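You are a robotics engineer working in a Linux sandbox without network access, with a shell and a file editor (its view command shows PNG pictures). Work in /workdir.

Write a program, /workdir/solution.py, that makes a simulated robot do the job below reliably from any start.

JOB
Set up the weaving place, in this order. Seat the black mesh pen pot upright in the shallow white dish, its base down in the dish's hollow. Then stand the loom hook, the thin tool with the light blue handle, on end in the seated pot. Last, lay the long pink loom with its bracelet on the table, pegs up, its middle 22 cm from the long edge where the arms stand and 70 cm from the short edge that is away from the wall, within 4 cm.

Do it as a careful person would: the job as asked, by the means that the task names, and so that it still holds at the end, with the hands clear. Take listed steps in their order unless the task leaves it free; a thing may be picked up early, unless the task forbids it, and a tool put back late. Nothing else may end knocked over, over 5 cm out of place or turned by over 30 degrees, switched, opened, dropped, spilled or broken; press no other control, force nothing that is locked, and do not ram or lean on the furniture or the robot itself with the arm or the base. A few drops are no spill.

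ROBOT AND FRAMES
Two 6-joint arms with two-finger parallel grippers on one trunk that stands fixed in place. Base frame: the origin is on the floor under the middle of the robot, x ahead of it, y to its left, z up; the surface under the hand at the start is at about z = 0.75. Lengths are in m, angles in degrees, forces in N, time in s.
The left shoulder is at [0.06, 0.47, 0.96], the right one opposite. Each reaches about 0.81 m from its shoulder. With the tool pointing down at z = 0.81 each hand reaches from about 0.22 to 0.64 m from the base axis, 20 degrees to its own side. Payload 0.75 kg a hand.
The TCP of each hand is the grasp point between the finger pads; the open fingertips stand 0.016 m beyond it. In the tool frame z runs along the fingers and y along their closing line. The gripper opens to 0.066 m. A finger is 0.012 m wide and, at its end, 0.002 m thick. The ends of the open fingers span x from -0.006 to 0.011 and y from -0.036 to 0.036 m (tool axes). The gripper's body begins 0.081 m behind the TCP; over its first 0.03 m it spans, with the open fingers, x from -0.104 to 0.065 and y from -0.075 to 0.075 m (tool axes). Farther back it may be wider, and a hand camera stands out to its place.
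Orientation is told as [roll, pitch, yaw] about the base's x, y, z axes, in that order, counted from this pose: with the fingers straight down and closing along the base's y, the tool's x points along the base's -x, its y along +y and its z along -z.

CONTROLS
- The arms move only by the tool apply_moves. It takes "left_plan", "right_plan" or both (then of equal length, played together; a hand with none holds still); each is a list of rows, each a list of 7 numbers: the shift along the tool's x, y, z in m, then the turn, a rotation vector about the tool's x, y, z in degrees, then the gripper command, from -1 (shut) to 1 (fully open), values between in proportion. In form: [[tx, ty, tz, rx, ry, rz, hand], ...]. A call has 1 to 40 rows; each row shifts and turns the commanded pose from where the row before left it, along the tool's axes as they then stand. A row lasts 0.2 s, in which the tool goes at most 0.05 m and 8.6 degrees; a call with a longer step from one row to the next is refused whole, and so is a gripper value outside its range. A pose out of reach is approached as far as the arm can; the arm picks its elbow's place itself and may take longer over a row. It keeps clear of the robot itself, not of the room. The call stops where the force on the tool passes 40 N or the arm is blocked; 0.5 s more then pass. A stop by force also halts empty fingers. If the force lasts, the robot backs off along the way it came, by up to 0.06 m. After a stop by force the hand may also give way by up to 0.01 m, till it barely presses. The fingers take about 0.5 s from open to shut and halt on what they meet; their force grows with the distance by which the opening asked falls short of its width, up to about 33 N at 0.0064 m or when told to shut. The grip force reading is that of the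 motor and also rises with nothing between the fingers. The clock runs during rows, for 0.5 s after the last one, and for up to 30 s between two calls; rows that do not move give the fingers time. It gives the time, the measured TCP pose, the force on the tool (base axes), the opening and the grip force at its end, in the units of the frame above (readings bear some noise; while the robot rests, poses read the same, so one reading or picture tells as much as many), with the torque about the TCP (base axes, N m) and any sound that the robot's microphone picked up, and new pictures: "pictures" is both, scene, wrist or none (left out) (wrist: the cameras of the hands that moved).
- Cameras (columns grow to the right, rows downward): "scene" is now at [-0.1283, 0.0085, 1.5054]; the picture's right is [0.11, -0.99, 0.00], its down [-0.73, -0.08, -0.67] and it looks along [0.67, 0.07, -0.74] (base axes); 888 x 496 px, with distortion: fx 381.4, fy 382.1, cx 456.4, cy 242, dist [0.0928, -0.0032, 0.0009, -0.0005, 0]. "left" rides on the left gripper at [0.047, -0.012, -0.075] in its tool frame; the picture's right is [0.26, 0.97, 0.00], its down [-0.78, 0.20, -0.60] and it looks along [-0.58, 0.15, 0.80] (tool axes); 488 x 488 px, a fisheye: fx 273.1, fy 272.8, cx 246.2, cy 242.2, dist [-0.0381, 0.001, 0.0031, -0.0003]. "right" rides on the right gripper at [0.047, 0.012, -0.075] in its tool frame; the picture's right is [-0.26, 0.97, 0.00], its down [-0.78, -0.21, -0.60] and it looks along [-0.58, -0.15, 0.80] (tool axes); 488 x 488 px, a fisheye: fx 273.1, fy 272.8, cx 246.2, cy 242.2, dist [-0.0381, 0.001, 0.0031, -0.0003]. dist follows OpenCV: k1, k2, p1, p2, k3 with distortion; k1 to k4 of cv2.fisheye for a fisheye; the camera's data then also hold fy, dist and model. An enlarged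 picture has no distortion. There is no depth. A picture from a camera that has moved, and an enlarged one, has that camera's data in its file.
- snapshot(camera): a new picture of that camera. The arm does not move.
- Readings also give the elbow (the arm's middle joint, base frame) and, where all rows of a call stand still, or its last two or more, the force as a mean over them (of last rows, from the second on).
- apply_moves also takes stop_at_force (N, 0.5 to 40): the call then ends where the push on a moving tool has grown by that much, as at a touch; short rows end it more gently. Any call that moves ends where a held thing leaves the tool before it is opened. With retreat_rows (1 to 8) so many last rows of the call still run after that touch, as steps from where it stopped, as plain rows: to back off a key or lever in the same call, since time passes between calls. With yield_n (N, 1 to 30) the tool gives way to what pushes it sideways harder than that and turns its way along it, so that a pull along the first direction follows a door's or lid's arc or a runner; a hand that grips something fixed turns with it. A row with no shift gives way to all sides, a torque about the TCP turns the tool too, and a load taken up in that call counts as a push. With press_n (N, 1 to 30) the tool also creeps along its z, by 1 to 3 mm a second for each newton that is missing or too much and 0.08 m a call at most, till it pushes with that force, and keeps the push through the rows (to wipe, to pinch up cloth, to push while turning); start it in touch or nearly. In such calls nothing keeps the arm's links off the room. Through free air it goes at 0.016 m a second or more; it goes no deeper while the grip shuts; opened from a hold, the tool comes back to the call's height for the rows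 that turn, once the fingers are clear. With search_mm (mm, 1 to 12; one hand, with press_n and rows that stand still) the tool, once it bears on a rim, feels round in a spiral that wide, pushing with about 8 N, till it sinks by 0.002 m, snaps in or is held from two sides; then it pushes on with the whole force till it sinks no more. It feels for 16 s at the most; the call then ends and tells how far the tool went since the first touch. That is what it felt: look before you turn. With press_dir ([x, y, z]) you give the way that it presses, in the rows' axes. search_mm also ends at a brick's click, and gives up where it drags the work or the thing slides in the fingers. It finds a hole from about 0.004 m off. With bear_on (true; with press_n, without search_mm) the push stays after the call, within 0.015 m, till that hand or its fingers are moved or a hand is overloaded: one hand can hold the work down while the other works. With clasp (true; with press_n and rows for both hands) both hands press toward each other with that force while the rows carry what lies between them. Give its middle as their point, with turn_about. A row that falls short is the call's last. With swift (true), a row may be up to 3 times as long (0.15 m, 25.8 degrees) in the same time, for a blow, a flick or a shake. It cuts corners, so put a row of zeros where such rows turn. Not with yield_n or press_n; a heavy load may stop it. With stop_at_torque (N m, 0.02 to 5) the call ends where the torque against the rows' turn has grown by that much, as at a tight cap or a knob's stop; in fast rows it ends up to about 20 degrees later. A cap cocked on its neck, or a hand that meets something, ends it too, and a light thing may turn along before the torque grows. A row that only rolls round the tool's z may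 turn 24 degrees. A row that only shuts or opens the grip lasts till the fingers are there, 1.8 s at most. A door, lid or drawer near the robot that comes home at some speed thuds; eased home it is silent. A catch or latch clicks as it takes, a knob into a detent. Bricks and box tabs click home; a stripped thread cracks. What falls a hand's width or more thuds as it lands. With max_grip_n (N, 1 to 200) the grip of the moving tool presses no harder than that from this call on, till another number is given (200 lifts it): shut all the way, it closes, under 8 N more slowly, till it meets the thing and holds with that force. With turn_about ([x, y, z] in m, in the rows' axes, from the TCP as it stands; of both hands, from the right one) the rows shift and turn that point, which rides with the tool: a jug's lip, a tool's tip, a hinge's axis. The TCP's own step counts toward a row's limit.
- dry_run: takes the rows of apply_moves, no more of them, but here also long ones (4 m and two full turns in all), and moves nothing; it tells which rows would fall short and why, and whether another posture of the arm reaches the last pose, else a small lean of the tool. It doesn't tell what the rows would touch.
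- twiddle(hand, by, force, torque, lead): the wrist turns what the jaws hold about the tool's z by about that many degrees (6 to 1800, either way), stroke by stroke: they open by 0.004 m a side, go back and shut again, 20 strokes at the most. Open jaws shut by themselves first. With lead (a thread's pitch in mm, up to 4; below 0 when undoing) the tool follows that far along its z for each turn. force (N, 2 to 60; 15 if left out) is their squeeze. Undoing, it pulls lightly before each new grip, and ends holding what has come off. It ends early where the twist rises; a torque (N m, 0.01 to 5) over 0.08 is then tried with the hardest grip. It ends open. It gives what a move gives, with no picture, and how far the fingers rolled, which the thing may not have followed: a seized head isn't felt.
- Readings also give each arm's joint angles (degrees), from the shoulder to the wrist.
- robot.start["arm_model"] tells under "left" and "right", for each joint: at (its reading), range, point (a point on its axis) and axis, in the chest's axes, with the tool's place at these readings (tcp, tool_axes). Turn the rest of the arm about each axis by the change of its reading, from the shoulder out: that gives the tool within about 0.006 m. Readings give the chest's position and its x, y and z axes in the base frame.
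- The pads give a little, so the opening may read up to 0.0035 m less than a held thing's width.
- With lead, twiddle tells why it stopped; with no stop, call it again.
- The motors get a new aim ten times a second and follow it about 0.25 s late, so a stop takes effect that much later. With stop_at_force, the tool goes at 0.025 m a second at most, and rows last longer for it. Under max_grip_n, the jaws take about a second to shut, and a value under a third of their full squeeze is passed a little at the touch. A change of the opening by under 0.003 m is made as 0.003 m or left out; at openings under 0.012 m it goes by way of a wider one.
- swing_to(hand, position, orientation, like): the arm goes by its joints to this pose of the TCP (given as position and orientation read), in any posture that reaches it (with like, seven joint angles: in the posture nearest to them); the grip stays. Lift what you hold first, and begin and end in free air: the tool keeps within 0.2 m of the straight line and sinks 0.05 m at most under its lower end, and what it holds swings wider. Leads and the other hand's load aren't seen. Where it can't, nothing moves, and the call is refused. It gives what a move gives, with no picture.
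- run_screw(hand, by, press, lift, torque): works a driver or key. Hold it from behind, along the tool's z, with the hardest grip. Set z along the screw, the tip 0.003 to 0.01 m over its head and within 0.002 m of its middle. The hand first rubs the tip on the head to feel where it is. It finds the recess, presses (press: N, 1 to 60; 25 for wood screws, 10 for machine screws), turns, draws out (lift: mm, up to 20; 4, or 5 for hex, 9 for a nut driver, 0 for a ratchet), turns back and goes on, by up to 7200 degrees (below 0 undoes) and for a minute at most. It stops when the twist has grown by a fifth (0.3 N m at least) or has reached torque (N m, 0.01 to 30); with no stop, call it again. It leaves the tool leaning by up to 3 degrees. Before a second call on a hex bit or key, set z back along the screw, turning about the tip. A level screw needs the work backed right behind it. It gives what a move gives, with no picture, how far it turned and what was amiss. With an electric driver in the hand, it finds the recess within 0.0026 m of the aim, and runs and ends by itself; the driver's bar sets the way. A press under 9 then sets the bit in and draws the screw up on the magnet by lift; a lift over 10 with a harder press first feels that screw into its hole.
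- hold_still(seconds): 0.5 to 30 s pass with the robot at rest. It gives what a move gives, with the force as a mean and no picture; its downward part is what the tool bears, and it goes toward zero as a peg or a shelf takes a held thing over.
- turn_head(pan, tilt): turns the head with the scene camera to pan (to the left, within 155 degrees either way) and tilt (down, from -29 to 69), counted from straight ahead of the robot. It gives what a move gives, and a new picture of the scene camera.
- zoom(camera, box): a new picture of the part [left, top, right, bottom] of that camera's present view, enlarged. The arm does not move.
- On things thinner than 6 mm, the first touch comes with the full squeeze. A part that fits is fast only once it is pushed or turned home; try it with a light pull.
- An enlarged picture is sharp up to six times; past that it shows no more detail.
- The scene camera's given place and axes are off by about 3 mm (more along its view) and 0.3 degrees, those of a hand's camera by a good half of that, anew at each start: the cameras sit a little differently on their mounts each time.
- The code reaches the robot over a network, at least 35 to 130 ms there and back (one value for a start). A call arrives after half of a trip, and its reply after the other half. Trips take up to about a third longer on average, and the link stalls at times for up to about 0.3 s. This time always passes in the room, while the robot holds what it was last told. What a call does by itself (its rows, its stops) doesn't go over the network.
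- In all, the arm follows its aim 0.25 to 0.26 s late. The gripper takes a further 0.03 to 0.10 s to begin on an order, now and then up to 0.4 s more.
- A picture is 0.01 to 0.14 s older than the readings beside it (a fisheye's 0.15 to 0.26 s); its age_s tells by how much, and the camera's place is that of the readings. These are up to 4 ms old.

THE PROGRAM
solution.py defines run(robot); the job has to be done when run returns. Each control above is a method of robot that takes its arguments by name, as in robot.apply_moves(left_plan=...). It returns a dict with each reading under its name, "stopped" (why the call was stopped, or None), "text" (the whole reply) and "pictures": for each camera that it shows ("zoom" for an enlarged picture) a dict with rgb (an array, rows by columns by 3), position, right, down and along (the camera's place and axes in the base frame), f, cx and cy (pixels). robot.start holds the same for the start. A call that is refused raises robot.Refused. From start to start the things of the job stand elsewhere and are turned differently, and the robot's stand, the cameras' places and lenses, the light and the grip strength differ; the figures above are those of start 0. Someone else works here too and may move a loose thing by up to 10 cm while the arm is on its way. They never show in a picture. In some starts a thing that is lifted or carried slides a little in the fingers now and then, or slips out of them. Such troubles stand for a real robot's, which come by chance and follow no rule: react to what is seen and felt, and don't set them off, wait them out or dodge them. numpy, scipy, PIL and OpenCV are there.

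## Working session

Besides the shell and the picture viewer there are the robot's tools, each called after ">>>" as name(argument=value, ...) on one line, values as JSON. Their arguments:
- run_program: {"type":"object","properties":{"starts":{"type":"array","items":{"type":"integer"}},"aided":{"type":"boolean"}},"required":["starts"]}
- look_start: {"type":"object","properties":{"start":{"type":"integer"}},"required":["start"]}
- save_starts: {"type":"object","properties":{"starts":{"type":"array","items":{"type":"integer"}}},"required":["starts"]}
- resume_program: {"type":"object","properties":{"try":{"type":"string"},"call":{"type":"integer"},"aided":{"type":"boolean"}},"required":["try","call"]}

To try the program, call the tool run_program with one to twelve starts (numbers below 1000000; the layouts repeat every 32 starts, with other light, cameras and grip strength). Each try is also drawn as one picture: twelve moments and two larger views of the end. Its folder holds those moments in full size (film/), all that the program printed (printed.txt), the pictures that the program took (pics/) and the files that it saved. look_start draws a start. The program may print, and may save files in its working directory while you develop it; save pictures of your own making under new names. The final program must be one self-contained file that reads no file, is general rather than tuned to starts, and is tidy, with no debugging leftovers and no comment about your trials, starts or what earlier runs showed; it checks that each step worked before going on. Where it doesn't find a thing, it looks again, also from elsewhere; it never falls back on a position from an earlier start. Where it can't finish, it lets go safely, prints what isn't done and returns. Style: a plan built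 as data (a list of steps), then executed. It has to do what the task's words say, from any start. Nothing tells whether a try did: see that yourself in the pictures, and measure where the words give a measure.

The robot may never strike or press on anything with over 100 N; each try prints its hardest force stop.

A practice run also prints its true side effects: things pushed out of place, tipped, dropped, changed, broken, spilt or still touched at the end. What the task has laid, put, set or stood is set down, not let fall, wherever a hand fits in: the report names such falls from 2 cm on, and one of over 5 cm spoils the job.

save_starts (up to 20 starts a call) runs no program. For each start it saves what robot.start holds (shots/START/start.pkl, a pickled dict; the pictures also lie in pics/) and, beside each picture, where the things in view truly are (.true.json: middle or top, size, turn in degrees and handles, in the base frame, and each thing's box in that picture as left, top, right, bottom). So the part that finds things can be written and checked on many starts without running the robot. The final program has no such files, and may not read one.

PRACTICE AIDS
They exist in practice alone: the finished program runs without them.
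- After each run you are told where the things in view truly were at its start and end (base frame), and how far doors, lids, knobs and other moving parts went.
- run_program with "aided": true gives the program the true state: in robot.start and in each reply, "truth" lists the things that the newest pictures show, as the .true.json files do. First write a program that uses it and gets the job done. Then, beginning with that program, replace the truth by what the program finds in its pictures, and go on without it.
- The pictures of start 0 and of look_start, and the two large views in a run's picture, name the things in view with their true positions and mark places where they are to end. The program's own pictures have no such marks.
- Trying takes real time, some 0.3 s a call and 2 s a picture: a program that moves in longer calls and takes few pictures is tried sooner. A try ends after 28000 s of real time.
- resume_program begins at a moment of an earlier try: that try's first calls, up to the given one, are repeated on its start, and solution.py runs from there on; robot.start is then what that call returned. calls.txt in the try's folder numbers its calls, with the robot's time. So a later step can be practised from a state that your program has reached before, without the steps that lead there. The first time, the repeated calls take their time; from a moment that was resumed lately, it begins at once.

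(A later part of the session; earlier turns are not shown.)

View /workdir/v/sheet0.png

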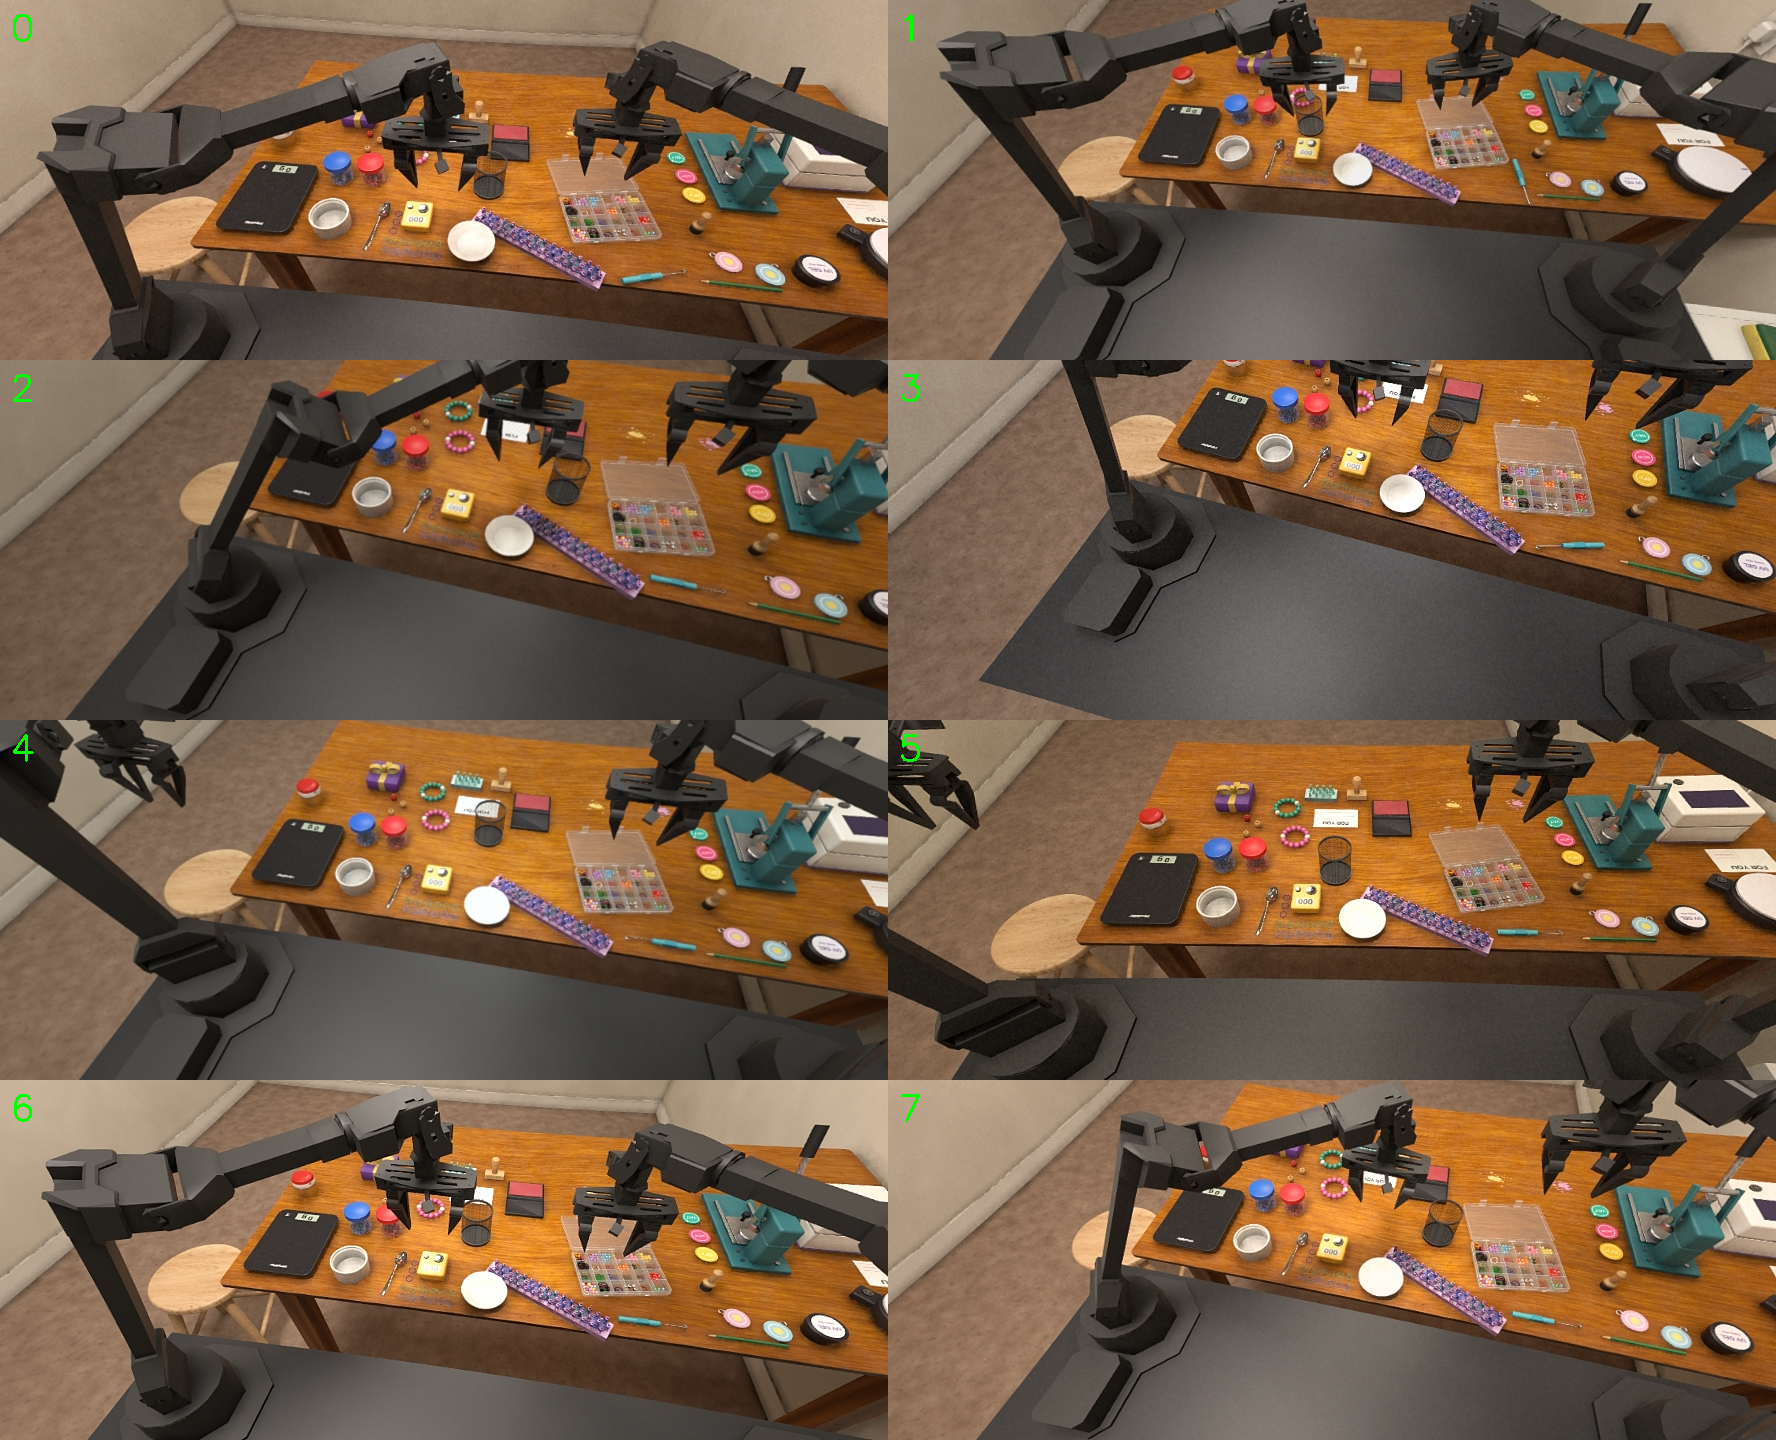

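View /workdir/v/a.png

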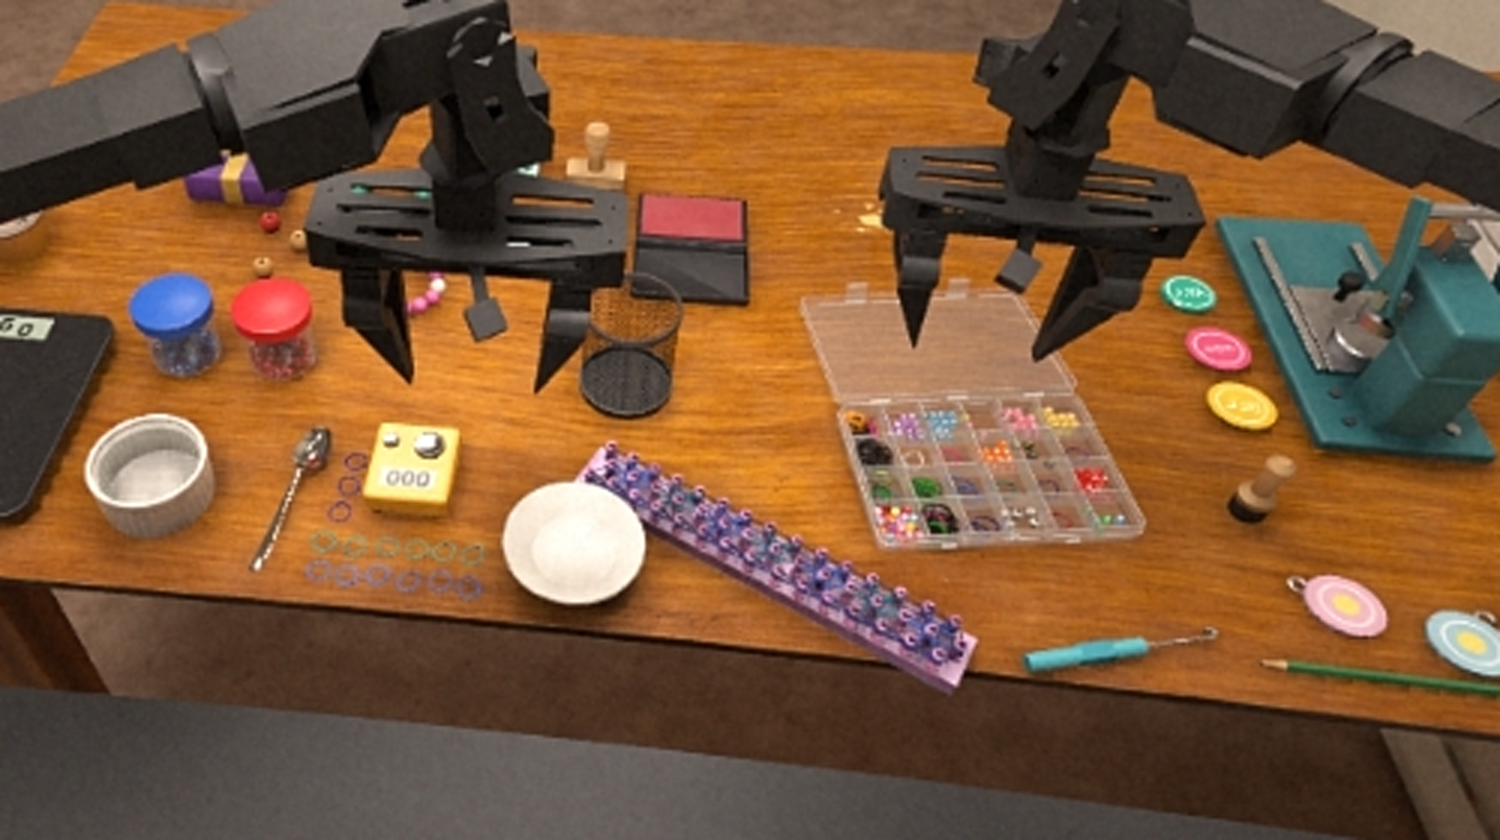

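```bash
cd /workdir; cat > solution.py <<'EOF'
import numpy as np, pickle
from scipy.spatial.transform import Rotation as Rot
R0=np.diag([-1.,1.,-1.])
def rot(o): return Rot.from_euler('xyz',o,degrees=True).as_matrix()@R0
LOG=[]
def run(robot):
    st={'r':robot.start}
    def keep(tag,r):
        LOG.append((tag,r)); return r
    def show(tag,r,h):
        print(tag,r['time'],r[h+'_position'],r[h+'_orientation'],r[h+'_wrist_force'],r[h+'_opening'],r[h+'_joint angles'],r['stopped'])
    def move(h,p,o,g=1,pictures='none',**kw):
        r=st['r']; p0=np.array(r[h+'_position']); Ra=rot(r[h+'_orientation']); Rb=rot(o)
        rv=Rot.from_matrix(Ra.T@Rb).as_rotvec(); d=np.array(p)-p0
        n=int(max(1,np.ceil(np.linalg.norm(d)/0.03),np.ceil(np.degrees(np.linalg.norm(rv))/6)))
        rows=[];R=Ra
        for i in range(n):
            rows.append([*map(float,R.T@d/n),*map(float,np.degrees(rv/n)),g]); R=R@Rot.from_rotvec(rv/n).as_matrix()
        r=robot.apply_moves(**{h+'_plan':rows},pictures=pictures,**kw); st['r']=r
        show(f'{h}->{p},{o}',r,h); return keep('move',r)
    r=move('left',[0.33,0.45,1.05],[0,0,0]); print(r['text'])
    for k in range(3):
        r=robot.apply_moves(left_plan=[[0,0,0,0,0,0,1]]*2,pictures='none'); st['r']=r; show('zero',r,'left')
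    r=robot.hold_still(seconds=1); show('hold',r,'left')
    move('right',[0.22,-0.45,1.08],[0,0,0],pictures='scene')
    for box in ([440,190,560,290],[430,250,620,370],[600,300,720,370],[180,100,460,330],[660,100,888,300]):
        r=keep('zoom',robot.zoom(camera='scene',box=box))
    print(r['text'])
    print({k:(v.shape if hasattr(v,'shape') and v.size>5 else v) for k,v in r['pictures']['zoom'].items()})
    r=keep('head',robot.turn_head(pan=0,tilt=50)); print(r['text'])
    move('left',[0.50,0.03,1.0],[0,0,0],pictures='both')
    move('left',[0.54,0.034,0.92],[0,0,0],pictures='both')
    keep('zoom',robot.zoom(camera='left',box=[100,100,388,388]))
    move('left',[0.36,0.06,0.90],[0,0,0],pictures='both')
    move('left',[0.36,0.06,0.90],[0,0,-60],pictures='both')
    move('left',[0.33,0.45,1.05],[0,0,0])
    move('right',[0.33,-0.37,0.95],[0,0,0],pictures='both')
    move('right',[0.33,-0.35,0.85],[0,0,90],pictures='both')
    move('right',[0.37,-0.12,0.88],[0,0,60],pictures='both')
    move('right',[0.37,-0.12,0.88],[0,0,60],g=-1,pictures='both')
    move('right',[0.37,-0.12,0.88],[0,0,60],g=-1,pictures='both')
    pickle.dump(LOG,open('log.pkl','wb'))
EOF
```

```text
(no output)
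```

>>> run_program(starts=[0], aided=true)

```text
start 0: the program ran to its end; ended at 36 s after 23 calls; force stops 0; side effects: none; picture: runs/003_start0/film.png
truly, at the start (base frame, m): pen pot middle [0.542, -0.006, 0.799], turned -21.0 degrees; dish top [0.36, 0.025, 0.758], turned -90.0 degrees; loom hook middle [0.328, -0.369, 0.756], turned -74.0 degrees; pot top [0.542, -0.006, 0.754], turned -21.0 degrees; pink peg loom middle [0.37, -0.118, 0.765], turned -27.0 degrees; craft table top [0.58, -0.19, 0.75], turned -90.0 degrees; starburst bracelet middle [0.37, -0.12, 0.774], turned -27.0 degrees; loom band middle [0.421, -0.256, 0.764], turned -101.0 degrees; loom band middle [0.413, -0.26, 0.761], turned -88.0 degrees; loom band middle [0.446, -0.246, 0.757], turned -81.0 degrees; loom band middle [0.444, -0.25, 0.758], turned -80.0 degrees; loom band middle [0.425, -0.292, 0.754], turned -81.0 degrees; loom band middle [0.453, -0.283, 0.754], turned -80.0 degrees; loom band middle [0.463, -0.278, 0.753], turned -81.0 degrees; clear bead box middle [0.475, -0.295, 0.76], turned -80.0 degrees; rubber band middle [0.325, 0.102, 0.751]
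truly, at the end (base frame, m): pen pot middle [0.542, -0.006, 0.799], turned -21.0 degrees; dish top [0.36, 0.025, 0.758], turned -90.0 degrees; loom hook middle [0.328, -0.369, 0.756], turned -74.0 degrees; pot top [0.542, -0.006, 0.754], turned -21.0 degrees; pink peg loom middle [0.37, -0.118, 0.765], turned -27.0 degrees; craft table top [0.58, -0.19, 0.75], turned -90.0 degrees; starburst bracelet middle [0.37, -0.12, 0.774], turned -27.0 degrees; letter bead middle [0.404, -0.211, 0.761], turned -65.0 degrees; letter bead middle [0.398, -0.215, 0.761], turned 116.0 degrees; letter bead middle [0.414, -0.21, 0.762], turned -169.0 degrees; letter bead middle [0.422, -0.208, 0.762], turned 10.0 degrees; letter bead middle [0.398, -0.213, 0.755], turned -75.0 degrees; letter bead middle [0.408, -0.218, 0.761], turned -2.0 degrees; letter bead middle [0.4, -0.223, 0.761], turned -83.0 degrees; letter bead middle [0.416, -0.218, 0.762], turned -61.0 degrees; letter bead middle [0.424, -0.215, 0.761], turned -89.0 degrees
truly, parts that move: bead scale tare button slides from 0 (shut) to 2 (open) mm: -0 at the start, -0 to -0 on the way, -0 at the end; count key slides from 0 (shut) to 2 (open) mm: -0 at the start, -0 to -0 on the way, -0 at the end; clear key slides from 0 (shut) to 2 (open) mm: -0 at the start, -0 to -0 on the way, -0 at the end
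]), 'right': array([ 0.1065, -0.9943,  0.    ]), 'down': array([-0.7342, -0.0786, -0.6743]), 'along': array([ 0.6705,  0.0718, -0.7384]), 'f': 982.9, 'cx': -235.6, 'cy': 353.1, 'age_s': 0.046, 'rgb': (498, 888, 3)}
time: 12.4
left_position: [0.3291, 0.4488, 1.0463]
left_orientation: [-0.8, 0.9, 0.1]
left_wrist_force: [5.4, -1.7, 0.0]
left_torque: [0.13, 0.1, 0.02]
left_opening: 0.066
left_gripper_force: 0.0
left_joint angles: [3.9, -16.2, 0.0, 109.8, 0.8, 87.3, 3.8]
left_elbow: [0.0341, 0.4723, 1.265]
right_position: [0.2208, -0.4492, 1.0781]
right_orientation: [0.5, -0.2, -0.2]
right_wrist_force: [9.2, 2.6, 5.0]
right_torque: [-0.05, -0.41, -0.04]
right_opening: 0.066
right_gripper_force: 0.0
right_joint angles: [6.8, -37.5, 0.0, 119.1, 0.5, 98.2, 7.0]
right_elbow: [-0.0741, -0.4859, 1.2339]
chest position: [-0.0001, -0.0001, 0.9601]
chest axes: [[1.0, 0.0, 0.0], [0.0, 1.0, 0.0], [0.0, 0.0, 1.0]]
head pan, tilt: [0.1, 49.9]
left->[0.5, 0.03, 1.0],[0, 0, 0] 16.0 [0.4726, 0.1026, 1.0117] [0.1, -0.7, -0.5] [-9.3, 7.7, -2.3] 0.066 [41.9, 52.7, 0.0, 14.4, -0.5, 112.5, 41.1] None
left->[0.54, 0.034, 0.92],[0, 0, 0] 16.9 [0.4736, 0.1017, 1.0092] [0.1, -0.7, -0.5] [-6.2, 6.5, 0.0] 0.066 [41.9, 53.3, 0.0, 13.6, -0.5, 112.6, 41.1] None
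left->[0.36, 0.06, 0.9],[0, 0, 0] 19.0 [0.3599, 0.0597, 0.8841] [1.6, 0.9, 0.3] [15.6, -21.6, -1.4] 0.066 [53.9, 36.4, 0.0, 69.5, -0.2, 75.9, 54.2] None
left->[0.36, 0.06, 0.9],[0, 0, -60] 21.8 [0.3586, 0.0594, 0.8981] [-0.1, -0.1, -59.7] [15.3, -21.9, 0.4] 0.066 [53.9, 34.1, 0.0, 70.8, 0.1, 75.0, -5.8] None
left->[0.33, 0.45, 1.05],[0, 0, 0] 25.5 [0.3292, 0.4514, 1.0473] [-1.8, 0.4, -0.4] [0.5, -0.6, -10.1] 0.066 [2.6, -16.5, 0.0, 109.9, 1.8, 87.0, 2.0] None
right->[0.33, -0.37, 0.95],[0, 0, 0] 27.5 [0.326, -0.3738, 0.9523] [0.0, 0.1, 0.2] [-10.4, -4.6, -3.2] 0.066 [19.9, -10.1, 0.0, 122.4, 0.0, 67.9, 19.6] None
right->[0.33, -0.35, 0.85],[0, 0, 90] 31.1 [0.3374, -0.3474, 0.8561] [-0.9, -0.3, 89.5] [3.9, -0.8, 7.9] 0.066 [23.9, 3.3, 0.0, 128.6, -0.1, 47.2, -65.5] None
right->[0.37, -0.12, 0.88],[0, 0, 60] 33.4 [0.366, -0.121, 0.8729] [0.0, 0.6, 60.6] [-12.1, -13.5, -1.8] 0.066 [48.8, 27.9, 0.0, 86.6, -0.2, 66.1, -11.7] None
right->[0.37, -0.12, 0.88],[0, 0, 60] 34.9 [0.3679, -0.1194, 0.8776] [0.1, 0.7, 60.3] [-11.6, -11.5, -2.5] 0.0 [48.7, 28.1, 0.0, 85.3, 0.0, 67.3, -11.6] None
right->[0.37, -0.12, 0.88],[0, 0, 60] 35.7 [0.3699, -0.1207, 0.8781] [0.2, 0.6, 59.8] [-2.4, -2.9, -0.3] 0.0 [48.4, 28.1, 0.0, 85.3, 0.1, 67.3, -11.5] None
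```

```bash
cd /workdir; ls runs/003_start0 runs/003_start0/pics; head -32 runs/003_start0/printed.txt; cat runs/003_start0/calls.txt | cut -c1-200
```

```text
runs/003_start0:
calls.txt
film
film.png
log.pkl
pics
printed.txt
solution.py

runs/003_start0/pics:
000_left.json
000_left.png
000_right.json
000_right.png
000_scene.json
000_scene.png
007_scene.json
007_scene.png
008_zoom.json
008_zoom.png
009_zoom.json
009_zoom.png
010_zoom.json
010_zoom.png
011_zoom.json
011_zoom.png
012_zoom.json
012_zoom.png
013_scene.json
013_scene.png
014_left.json
014_left.png
014_scene.json
014_scene.png
015_left.json
015_left.png
015_scene.json
015_scene.png
016_zoom.json
016_zoom.png
017_left.json
017_left.png
017_scene.json
017_scene.png
018_left.json
018_left.png
018_scene.json
018_scene.png
020_right.json
020_right.png
020_scene.json
020_scene.png
021_right.json
021_right.png
021_scene.json
021_scene.png
022_right.json
022_right.png
022_scene.json
022_scene.png
023_right.json
023_right.png
023_scene.json
023_scene.png
024_right.json
024_right.png
024_scene.json
024_scene.png
left->[0.33, 0.45, 1.05],[0, 0, 0] 3.2 [0.3302, 0.4481, 1.0465] [-0.5, 0.9, 0.0] [14.4, -2.0, 6.3] 0.066 [4.2, -16.0, 0.0, 109.5, 0.6, 87.3, 4.1] None
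time: 3.2
left_position: [0.3302, 0.4481, 1.0465]
left_orientation: [-0.5, 0.9, 0.0]
left_wrist_force: [14.4, -2.0, 6.3]
left_torque: [0.14, 0.27, 0.02]
left_opening: 0.066
left_gripper_force: 0.1
left_joint angles: [4.2, -16.0, 0.0, 109.5, 0.6, 87.3, 4.1]
left_elbow: [0.0351, 0.472, 1.2649]
right_position: [0.3661, -0.2021, 1.0259]
right_orientation: [-0.5, 0.4, 0.1]
right_wrist_force: [0.9, -0.1, -0.4]
right_torque: [0.2, -0.05, 0.0]
right_opening: 0.066
right_gripper_force: 0.0
right_joint angles: [41.2, 9.8, 0.0, 84.0, -0.1, 86.9, 41.1]
right_elbow: [0.1419, -0.3979, 1.2461]
left joints allow a turn about the tool's z of: [170.0, -170.0]
chest position: [-0.0001, -0.0001, 0.9601]
chest axes: [[1.0, 0.0, 0.0], [0.0, 1.0, 0.0], [0.0, 0.0, 1.0]]
head pan, tilt: [6.1, 47.6]
zero 4.3 [0.33, 0.4488, 1.0466] [-0.6, 0.9, 0.0] [14.1, -3.4, 5.2] 0.066 [4.0, -16.0, 0.0, 109.6, 0.6, 87.3, 4.0] None
zero 5.3 [0.3298, 0.4489, 1.0465] [-0.6, 0.9, 0.0] [12.5, -1.9, 5.3] 0.066 [4.0, -16.0, 0.0, 109.6, 0.6, 87.3, 4.0] None
zero 6.3 [0.3297, 0.4489, 1.0464] [-0.6, 0.9, 0.0] [13.0, -2.0, 4.7] 0.066 [4.0, -16.1, 0.0, 109.6, 0.6, 87.3, 4.0] None
hold 7.9 [0.3295, 0.449, 1.0463] [-0.6, 0.9, 0.1] [10.6, -1.9, 3.3] 0.066 [4.0, -16.1, 0.0, 109.7, 0.6, 87.3, 4.0] None
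right->[0.22, -0.45, 1.08],[0, 0, 0] 10.5 [0.2217, -0.4482, 1.0782] [0.4, -0.3, 0.0] [10.1, 1.8, 6.7] 0.066 [7.2, -37.3, 0.0, 119.0, 0.4, 98.0, 7.2] None
2.58 times; it has an f, cx and cy of its own
{'position': array([-0.1283,  0.0085,  1.5054]), 'right': array([ 0.1065, -0.9943,  0.    ]), 'down': array([-0.7342, -0.0786, -0.6743]), 'along': array([ 0.6705,  0.0718, -0.7384]), 'f': 982.9, 'cx': -235.6, 'cy': 353.1, 'age_s': 0.046, 'rgb': (498, 888, 3)}
time: 12.4
left_position: [0.3291, 0.4488, 1.0463]
left_orientation: [-0.8, 0.9, 0.1]
1 3.2 s apply_moves
2 4.3 s apply_moves
3 5.3 s apply_moves
4 6.3 s apply_moves
5 7.9 s hold_still
6 10.5 s apply_moves
7 10.7 s zoom
8 10.8 s zoom
9 10.9 s zoom
10 11.1 s zoom
11 11.2 s zoom
12 12.4 s turn_head
13 16.0 s apply_moves
14 16.9 s apply_moves
15 17.0 s zoom
16 19.0 s apply_moves
17 21.8 s apply_moves
18 25.5 s apply_moves
19 27.5 s apply_moves
20 31.1 s apply_moves
21 33.4 s apply_moves
22 34.9 s apply_moves
23 35.7 s apply_moves
```

View /workdir/runs/003_start0/film.png

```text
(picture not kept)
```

```bash
cd /workdir; cat > sheet.py <<'EOF'
import sys,cv2,numpy as np
def sheet(files,cols,out='v/a.png',h=None):
    ims=[cv2.imread(f) if isinstance(f,str) else f for f in files]
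    if h: ims=[cv2.resize(i,(int(i.shape[1]*h/i.shape[0]),h),interpolation=cv2.INTER_AREA) for i in ims]
    H=max(i.shape[0] for i in ims); W=max(i.shape[1] for i in ims)
    o=np.zeros((H*((len(ims)+cols-1)//cols),W*cols,3),np.uint8)
    for k,i in enumerate(ims):
        o[k//cols*H:k//cols*H+i.shape[0],k%cols*W:k%cols*W+i.shape[1]]=i
    cv2.imwrite(out,o)
if __name__=='__main__':
    sheet(sys.argv[3:],int(sys.argv[2]),sys.argv[1])
EOF
cd runs/003_start0/pics; python3 ../../../sheet.py /workdir/v/a.png 2 008_zoom.png 009_zoom.png 010_zoom.png 013_scene.png; python3 ../../../sheet.py /workdir/v/b.png 3 015_left.png 017_left.png 018_left.png 020_right.png 021_right.png 022_right.png; cat 008_zoom.json 016_zoom.json
```

```text
{"position": [-0.1283, 0.0085, 1.5054], "right": [0.1064, -0.9943, 0.0], "down": [-0.7342, -0.0786, -0.6743], "along": [0.6705, 0.0718, -0.7384], "f": 1907.0, "cx": 227.5, "cy": 259.0, "age_s": 0.04}{"position": [0.4272, 0.0895, 1.0831], "right": [-0.2472, 0.9689, -0.0021], "down": [0.7699, 0.1977, 0.6069], "along": [0.5884, 0.1485, -0.7948], "f": 359.6, "cx": 248.5, "cy": 239.8, "age_s": 0.238}
```

View /workdir/v/a.png

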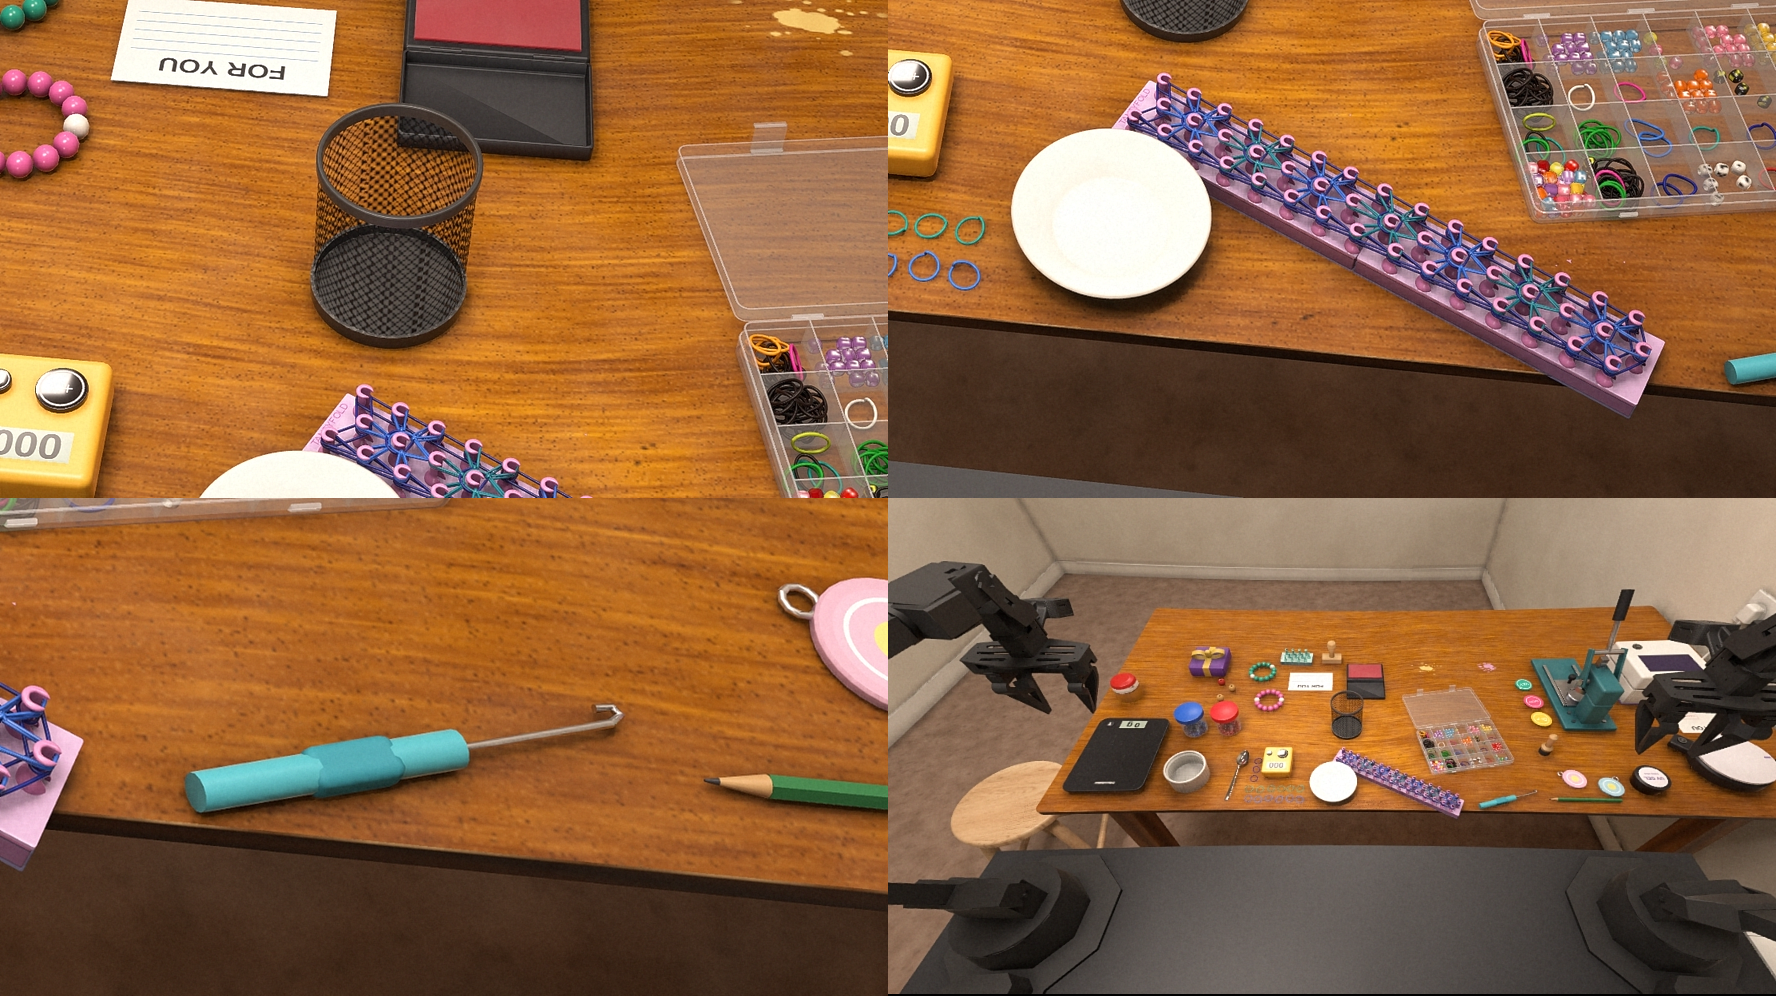

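View /workdir/v/b.png

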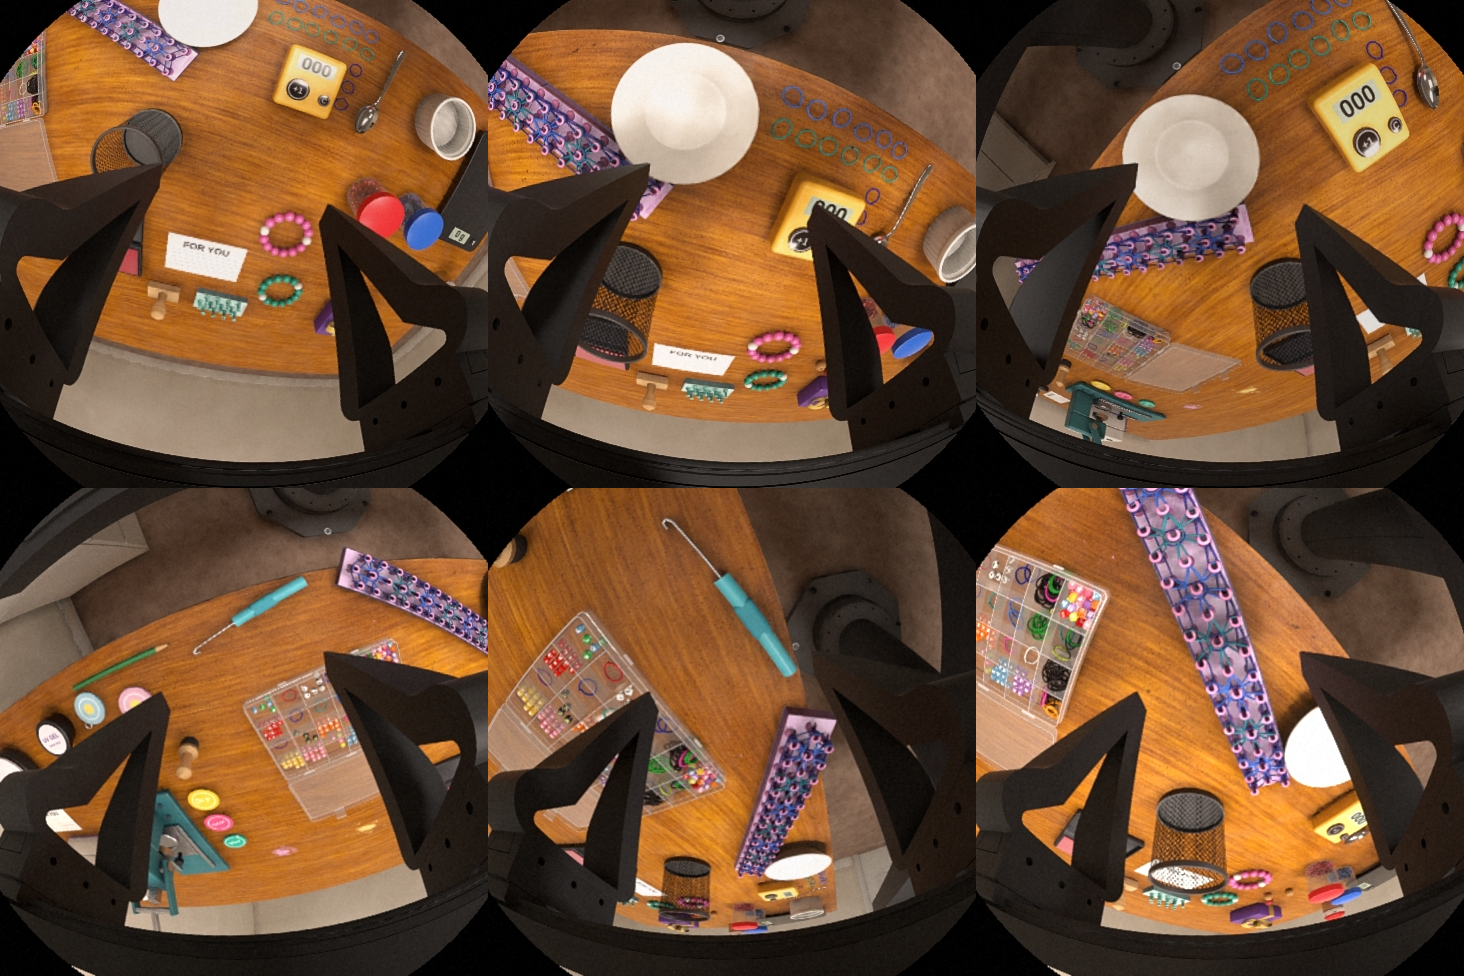

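```bash
cd /workdir; cat > vis.py <<'EOF'
import numpy as np, cv2
from scipy.spatial.transform import Rotation as Rot
from scipy.optimize import least_squares
TABLE_Z=0.75
class View:
    def __init__(s,pic):
        s.rgb=np.asarray(pic['rgb']); s.pos=np.array(pic['position'],float)
        s.R=Rot.from_matrix(np.array([pic['right'],pic['down'],pic['along']],float).T).as_matrix()
        s.f=np.array([pic['f'],pic.get('fy',pic['f'])]); s.c=np.array([pic['cx'],pic['cy']])
        s.model=pic.get('model'); s.dist=np.array(pic.get('dist',[0]*5),float)
    def project(s,P):
        q=(np.asarray(P,float)-s.pos)@s.R
        k=s.dist
        if s.model=='fisheye':
            r=np.hypot(q[...,0],q[...,1])+1e-12; t=np.arctan2(r,q[...,2]); t2=t*t
            n=q[...,:2]*(t*(1+t2*(k[0]+t2*(k[1]+t2*(k[2]+t2*k[3]))))/r)[...,None]
        else:
            n=q[...,:2]/np.maximum(q[...,2:],1e-3)
            if s.model:
                x,y=n[...,0],n[...,1]; r2=np.minimum(x*x+y*y,6); g=1+r2*(k[0]+r2*(k[1]+r2*k[4]))
                n=np.stack([x*g+2*k[2]*x*y+k[3]*(r2+2*x*x),y*g+k[2]*(r2+2*y*y)+2*k[3]*x*y],-1)
        return n*s.f+s.c
    def rays(s,uv):
        n=(np.asarray(uv,float).reshape(-1,2)-s.c)/s.f; k=s.dist
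        if s.model=='fisheye':
            d=np.hypot(*n.T)+1e-12; t=d.copy()
            for _ in range(8):
                t2=t*t; t=d/(1+t2*(k[0]+t2*(k[1]+t2*(k[2]+t2*k[3]))))
            q=np.c_[n*(np.sin(t)/d)[:,None],np.cos(t)]
        else:
            if s.model: n=cv2.undistortPoints(n[:,None],np.eye(3),k)[:,0]
            q=np.c_[n,np.ones(len(n))]; q/=np.linalg.norm(q,axis=1)[:,None]
        return q@s.R.T
    def on_plane(s,uv,z):
        d=s.rays(uv); return s.pos+d*((z-s.pos[2])/d[:,2])[:,None]
    def sample(s,img,P):
        uv=s.project(P).astype(np.float32)
        return cv2.remap(img,uv[...,0],uv[...,1],cv2.INTER_LINEAR,borderMode=cv2.BORDER_CONSTANT,borderValue=0)
def grid(x0,x1,y0,y1,res,z=TABLE_Z):
    X,Y=np.meshgrid(np.arange(x0,x1,res),np.arange(y0,y1,res),indexing='ij')
    return np.stack([X,Y,np.full_like(X,z)],-1)
def wood(rgb):
    h,s,v=cv2.split(cv2.cvtColor(cv2.GaussianBlur(rgb,(0,0),1),cv2.COLOR_RGB2HSV))
    return (h>=6)&(h<=21)&(s>130)&(v>50)
def grain(rgb,mask):
    g=np.log(rgb[...,:2].astype(np.float32).sum(-1)+20); m=mask.astype(np.float32)
    B=lambda a,s:cv2.GaussianBlur(a*m,(0,0),s)/(cv2.GaussianBlur(m,(0,0),s)+1e-4)
    d=B(g,0.8)-B(g,4)
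    return d/np.sqrt(B(d*d,10)+1e-5)*m
class Map:
    res=0.001
    def __init__(s,views,ext=(0.15,0.95,-0.75,0.55)):
        s.P=grid(*ext,s.res); s.rgb=np.zeros(s.P.shape,np.uint8); 
        for v in sorted(views,key=lambda v:v.f[0]):
            ok=v.sample(np.ones(v.rgb.shape[:2],np.float32),s.P)>0.999
            s.rgb[ok]=v.sample(v.rgb,s.P)[ok]
        s.mask=cv2.erode(wood(s.rgb).astype(np.uint8),np.ones((3,3)))
        s.grain=grain(s.rgb,s.mask)
    def register(s,v,verbose=False):
        p0,R0=v.pos.copy(),v.R.copy()
        for it,(half,reach,tol) in enumerate(((24,45,4),(20,8,2),(16,4,1.2))):
            c=((v.pos[:2]+v.R[:2,2]*0.05-s.P[0,0,:2])/s.res).astype(int); n=260
            i0,j0=np.maximum(c-n,0); i1,j1=np.minimum(c+n,s.P.shape[:2])
            P=s.P[i0:i1,j0:j1]; im=v.sample(v.rgb,P)
            d=P-v.pos; ok=(wood(im)&(-d[...,2]/np.linalg.norm(d,axis=-1)>0.55)).astype(np.uint8)
            ok=cv2.erode(ok,np.ones((5,5))); g=grain(im,ok)
            A=[];Bp=[];S=[]
            step=half if it else half
            for i in range(half,g.shape[0]-half,step):
                for j in range(half,g.shape[1]-half,step):
                    if ok[i-half:i+half,j-half:j+half].mean()<0.6: continue
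                    a,b=i+i0-half-reach,j+j0-half-reach
                    if a<0 or b<0: continue
                    W=s.grain[a:a+2*(half+reach),b:b+2*(half+reach)]
                    if W.shape!=(2*(half+reach),)*2: continue
                    T=g[i-half:i+half,j-half:j+half]
                    r=cv2.matchTemplate(W,T,cv2.TM_CCORR)/(T*T).sum()
                    u,w=np.unravel_index(r.argmax(),r.shape)
                    if min(u,w)==0 or max(u,w)==2*reach or r[u,w]<0.2: continue
                    sub=lambda a,b,c:0.5*(a-c)/(a-2*b+c-1e-9)
                    A.append(P[i,j]); Bp.append(P[i,j]+s.res*np.array([u-reach+sub(*r[u-1:u+2,w]),w-reach+sub(*r[u,w-1:w+2]),0])); S.append(r[u,w])
            if len(A)<8: return None
            A=np.array(A);Bp=np.array(Bp); q=(A-v.pos)@v.R
            def res(x,q=q,Bp=Bp):
                R=Rot.from_rotvec(x[3:]).as_matrix()@v.R; p=v.pos+x[:3]; d=q@R.T
                return ((p+d*((TABLE_Z-p[2])/d[:,2])[:,None])-Bp)[:,:2]/s.res
            e0=res(np.zeros(6)); J=np.stack([(res(np.eye(6)[k]*1e-4)-e0)/1e-4 for k in range(6)],-1)
            prior=np.diag([1/.01]*3+[1/.1]*3)*1.0
            rng=np.random.default_rng(0); best=(-1,None)
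            for _ in range(300):
                k=rng.choice(len(A),3,replace=False); Jk=J[k].reshape(-1,6)
                x=-np.linalg.solve(Jk.T@Jk+prior@prior,Jk.T@e0[k].ravel())
                sc=np.maximum(0,1-(np.linalg.norm(e0+J@x,axis=1)/tol)**2).sum()
                if sc>best[0]: best=(sc,x)
            x=best[1]
            x=least_squares(lambda x:np.r_[res(x).ravel(),0.3*prior@x],x,loss='cauchy',f_scale=tol/2,x_scale=[.001]*3+[.005]*3).x
            e=np.linalg.norm(res(x),axis=1); inl=e<tol
            v.pos=v.pos+x[:3]; v.R=Rot.from_rotvec(x[3:]).as_matrix()@v.R
            if verbose: print('  ',it,len(A),inl.sum(),np.median(S).round(2),np.sqrt((e[inl]**2).mean()).round(2),(1000*(v.pos-p0)).round(1),np.degrees(Rot.from_matrix(v.R@R0.T).as_rotvec()).round(2))
        return inl.sum()
EOF
cat > t1.py <<'EOF'
import pickle,time
from vis import *
L=pickle.load(open('runs/003_start0/log.pkl','rb'))
R0=np.diag([-1.,1.,-1.])
def rot(o): return Rot.from_euler('xyz',o,degrees=True).as_matrix()@R0
zs=[View(r['pictures']['zoom']) for t,r in L if t=='zoom'][:5]
sc=View(L[1][1]['pictures']['scene'])
M=Map(zs+[sc])
cv2.imwrite('v/a.png',np.vstack([M.rgb[::-1,::-1,::-1],cv2.cvtColor((M.grain*40+128).clip(0,255).astype(np.uint8)[::-1,::-1],8)]))
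for t,r in L:
    for h in ('left','right'):
        if h in r.get('pictures',{}):
            v=View(r['pictures'][h]); p=np.array(r[h+'_position']); R=rot(r[h+'_orientation'])
            mp=R.T@(v.pos-p); mR=R.T@v.R
            t0=time.time(); n=M.register(v,True)
            Rt=v.R@mR.T; pt=v.pos-Rt@mp
            print(h,p,r[h+'_orientation'],n,'tcp err',(1000*(pt-p)).round(1),'rot',np.degrees(Rot.from_matrix(Rt@R.T).as_rotvec()).round(2),round(time.time()-t0,2))
EOF
python3 t1.py
```

```text
   0 168 156 0.74 0.59 [-1.2  1.5  2.6] [ 0.01 -0.53  1.22]
   1 241 232 0.8 0.51 [-1.   1.6  2.8] [-0.01 -0.49  1.22]
   2 380 340 0.82 0.46 [-1.1  1.5  2.8] [ 0.01 -0.5   1.21]
left [0.4726 0.1026 1.0117] [0.1, -0.7, -0.5] 340 tcp err [-0.7  2.5  3.2] rot [ 0.01 -0.5   1.21] 0.71
   0 167 154 0.75 0.56 [-1.3  1.3  2.6] [-0.01 -0.62  1.25]
   1 239 230 0.79 0.54 [-1.2  1.5  2.6] [-0.04 -0.59  1.25]
   2 383 339 0.81 0.44 [-1.   1.4  2.7] [-0.02 -0.57  1.25]
left [0.4736 0.1017 1.0092] [0.1, -0.7, -0.5] 339 tcp err [-0.6  2.4  3.1] rot [-0.02 -0.57  1.25] 0.67
   0 82 77 0.7 0.65 [7.1 4.2 8.2] [-0.09 -0.54  1.34]
   1 127 119 0.82 0.52 [6.6 4.3 8.1] [-0.12 -0.63  1.37]
   2 200 188 0.84 0.43 [7.  4.2 8.5] [-0.08 -0.53  1.36]
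left [0.3599 0.0597 0.8841] [1.6, 0.9, 0.3] 188 tcp err [7.3 5.1 8.9] rot [-0.08 -0.53  1.36] 0.45
   0 93 90 0.72 0.67 [-0.8  1.   1.2] [-0.07 -0.52  2.83]
   1 143 137 0.84 0.35 [-1.   0.9  1.3] [-0.05 -0.53  2.87]
   2 230 215 0.86 0.38 [-1.   0.9  1.4] [-0.05 -0.53  2.87]
left [0.3586 0.0594 0.8981] [-0.1, -0.1, -59.7] 215 tcp err [1.4 2.6 1.7] rot [-0.05 -0.53  2.87] 0.51
   0 78 70 0.56 0.82 [-3.7  4.1  9.4] [ 2.23  0.95 -3.  ]
   1 122 110 0.75 0.51 [-3.8  3.5  9. ] [ 2.33  0.88 -2.94]
   2 179 159 0.8 0.4 [-3.9  3.4  9. ] [ 2.34  0.87 -2.94]
right [ 0.326  -0.3738  0.9523] [0.0, 0.1, 0.2] 159 tcp err [-5.7  4.2  7.8] rot [ 2.34  0.87 -2.94] 0.44
   0 62 56 0.52 0.91 [-4.1  1.1  3.9] [ 1.68  1.04 -4.48]
   1 90 86 0.86 0.32 [-4.1  0.3  3.9] [ 1.84  1.02 -4.47]
   2 142 140 0.89 0.31 [-4.   0.6  4.1] [ 1.77  1.08 -4.49]
right [ 0.3374 -0.3474  0.8561] [-0.9, -0.3, 89.5] 140 tcp err [-1.6  1.8  5.3] rot [ 1.77  1.08 -4.49] 0.4
   0 58 51 0.68 0.81 [-1.2 -7.6  5.1] [ 1.62  2.15 -2.53]
   1 89 83 0.78 0.46 [-1.1 -7.7  5.3] [ 1.65  2.19 -2.51]
   2 136 128 0.84 0.3 [-1.3 -7.6  5.3] [ 1.63  2.13 -2.51]
right [ 0.366  -0.121   0.8729] [0.0, 0.6, 60.6] 128 tcp err [-2.7 -6.8  5.1] rot [ 1.63  2.13 -2.51] 0.45
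   0 38 37 0.66 0.67 [-1.3  0.7  5.3] [ 1.46  1.97 -2.89]
   1 61 57 0.84 0.29 [-0.4  0.9  5.6] [ 1.45  2.16 -3.03]
   2 103 97 0.86 0.3 [-0.7  0.9  5.5] [ 1.44  2.1  -3.02]
right [ 0.3679 -0.1194  0.8776] [0.1, 0.7, 60.3] 97 tcp err [-1.7  1.2  5.1] rot [ 1.44  2.1  -3.02] 0.4
   0 38 37 0.67 0.59 [-2.1  2.1  5.2] [ 1.32  1.94 -2.8 ]
   1 61 59 0.85 0.31 [-1.4  2.2  5.6] [ 1.35  2.12 -2.91]
   2 102 96 0.86 0.29 [-1.5  2.1  5.5] [ 1.37  2.1  -2.89]
right [ 0.3699 -0.1207  0.8781] [0.2, 0.6, 59.8] 96 tcp err [-2.6  2.3  5.1] rot [ 1.37  2.1  -2.89] 0.37
```

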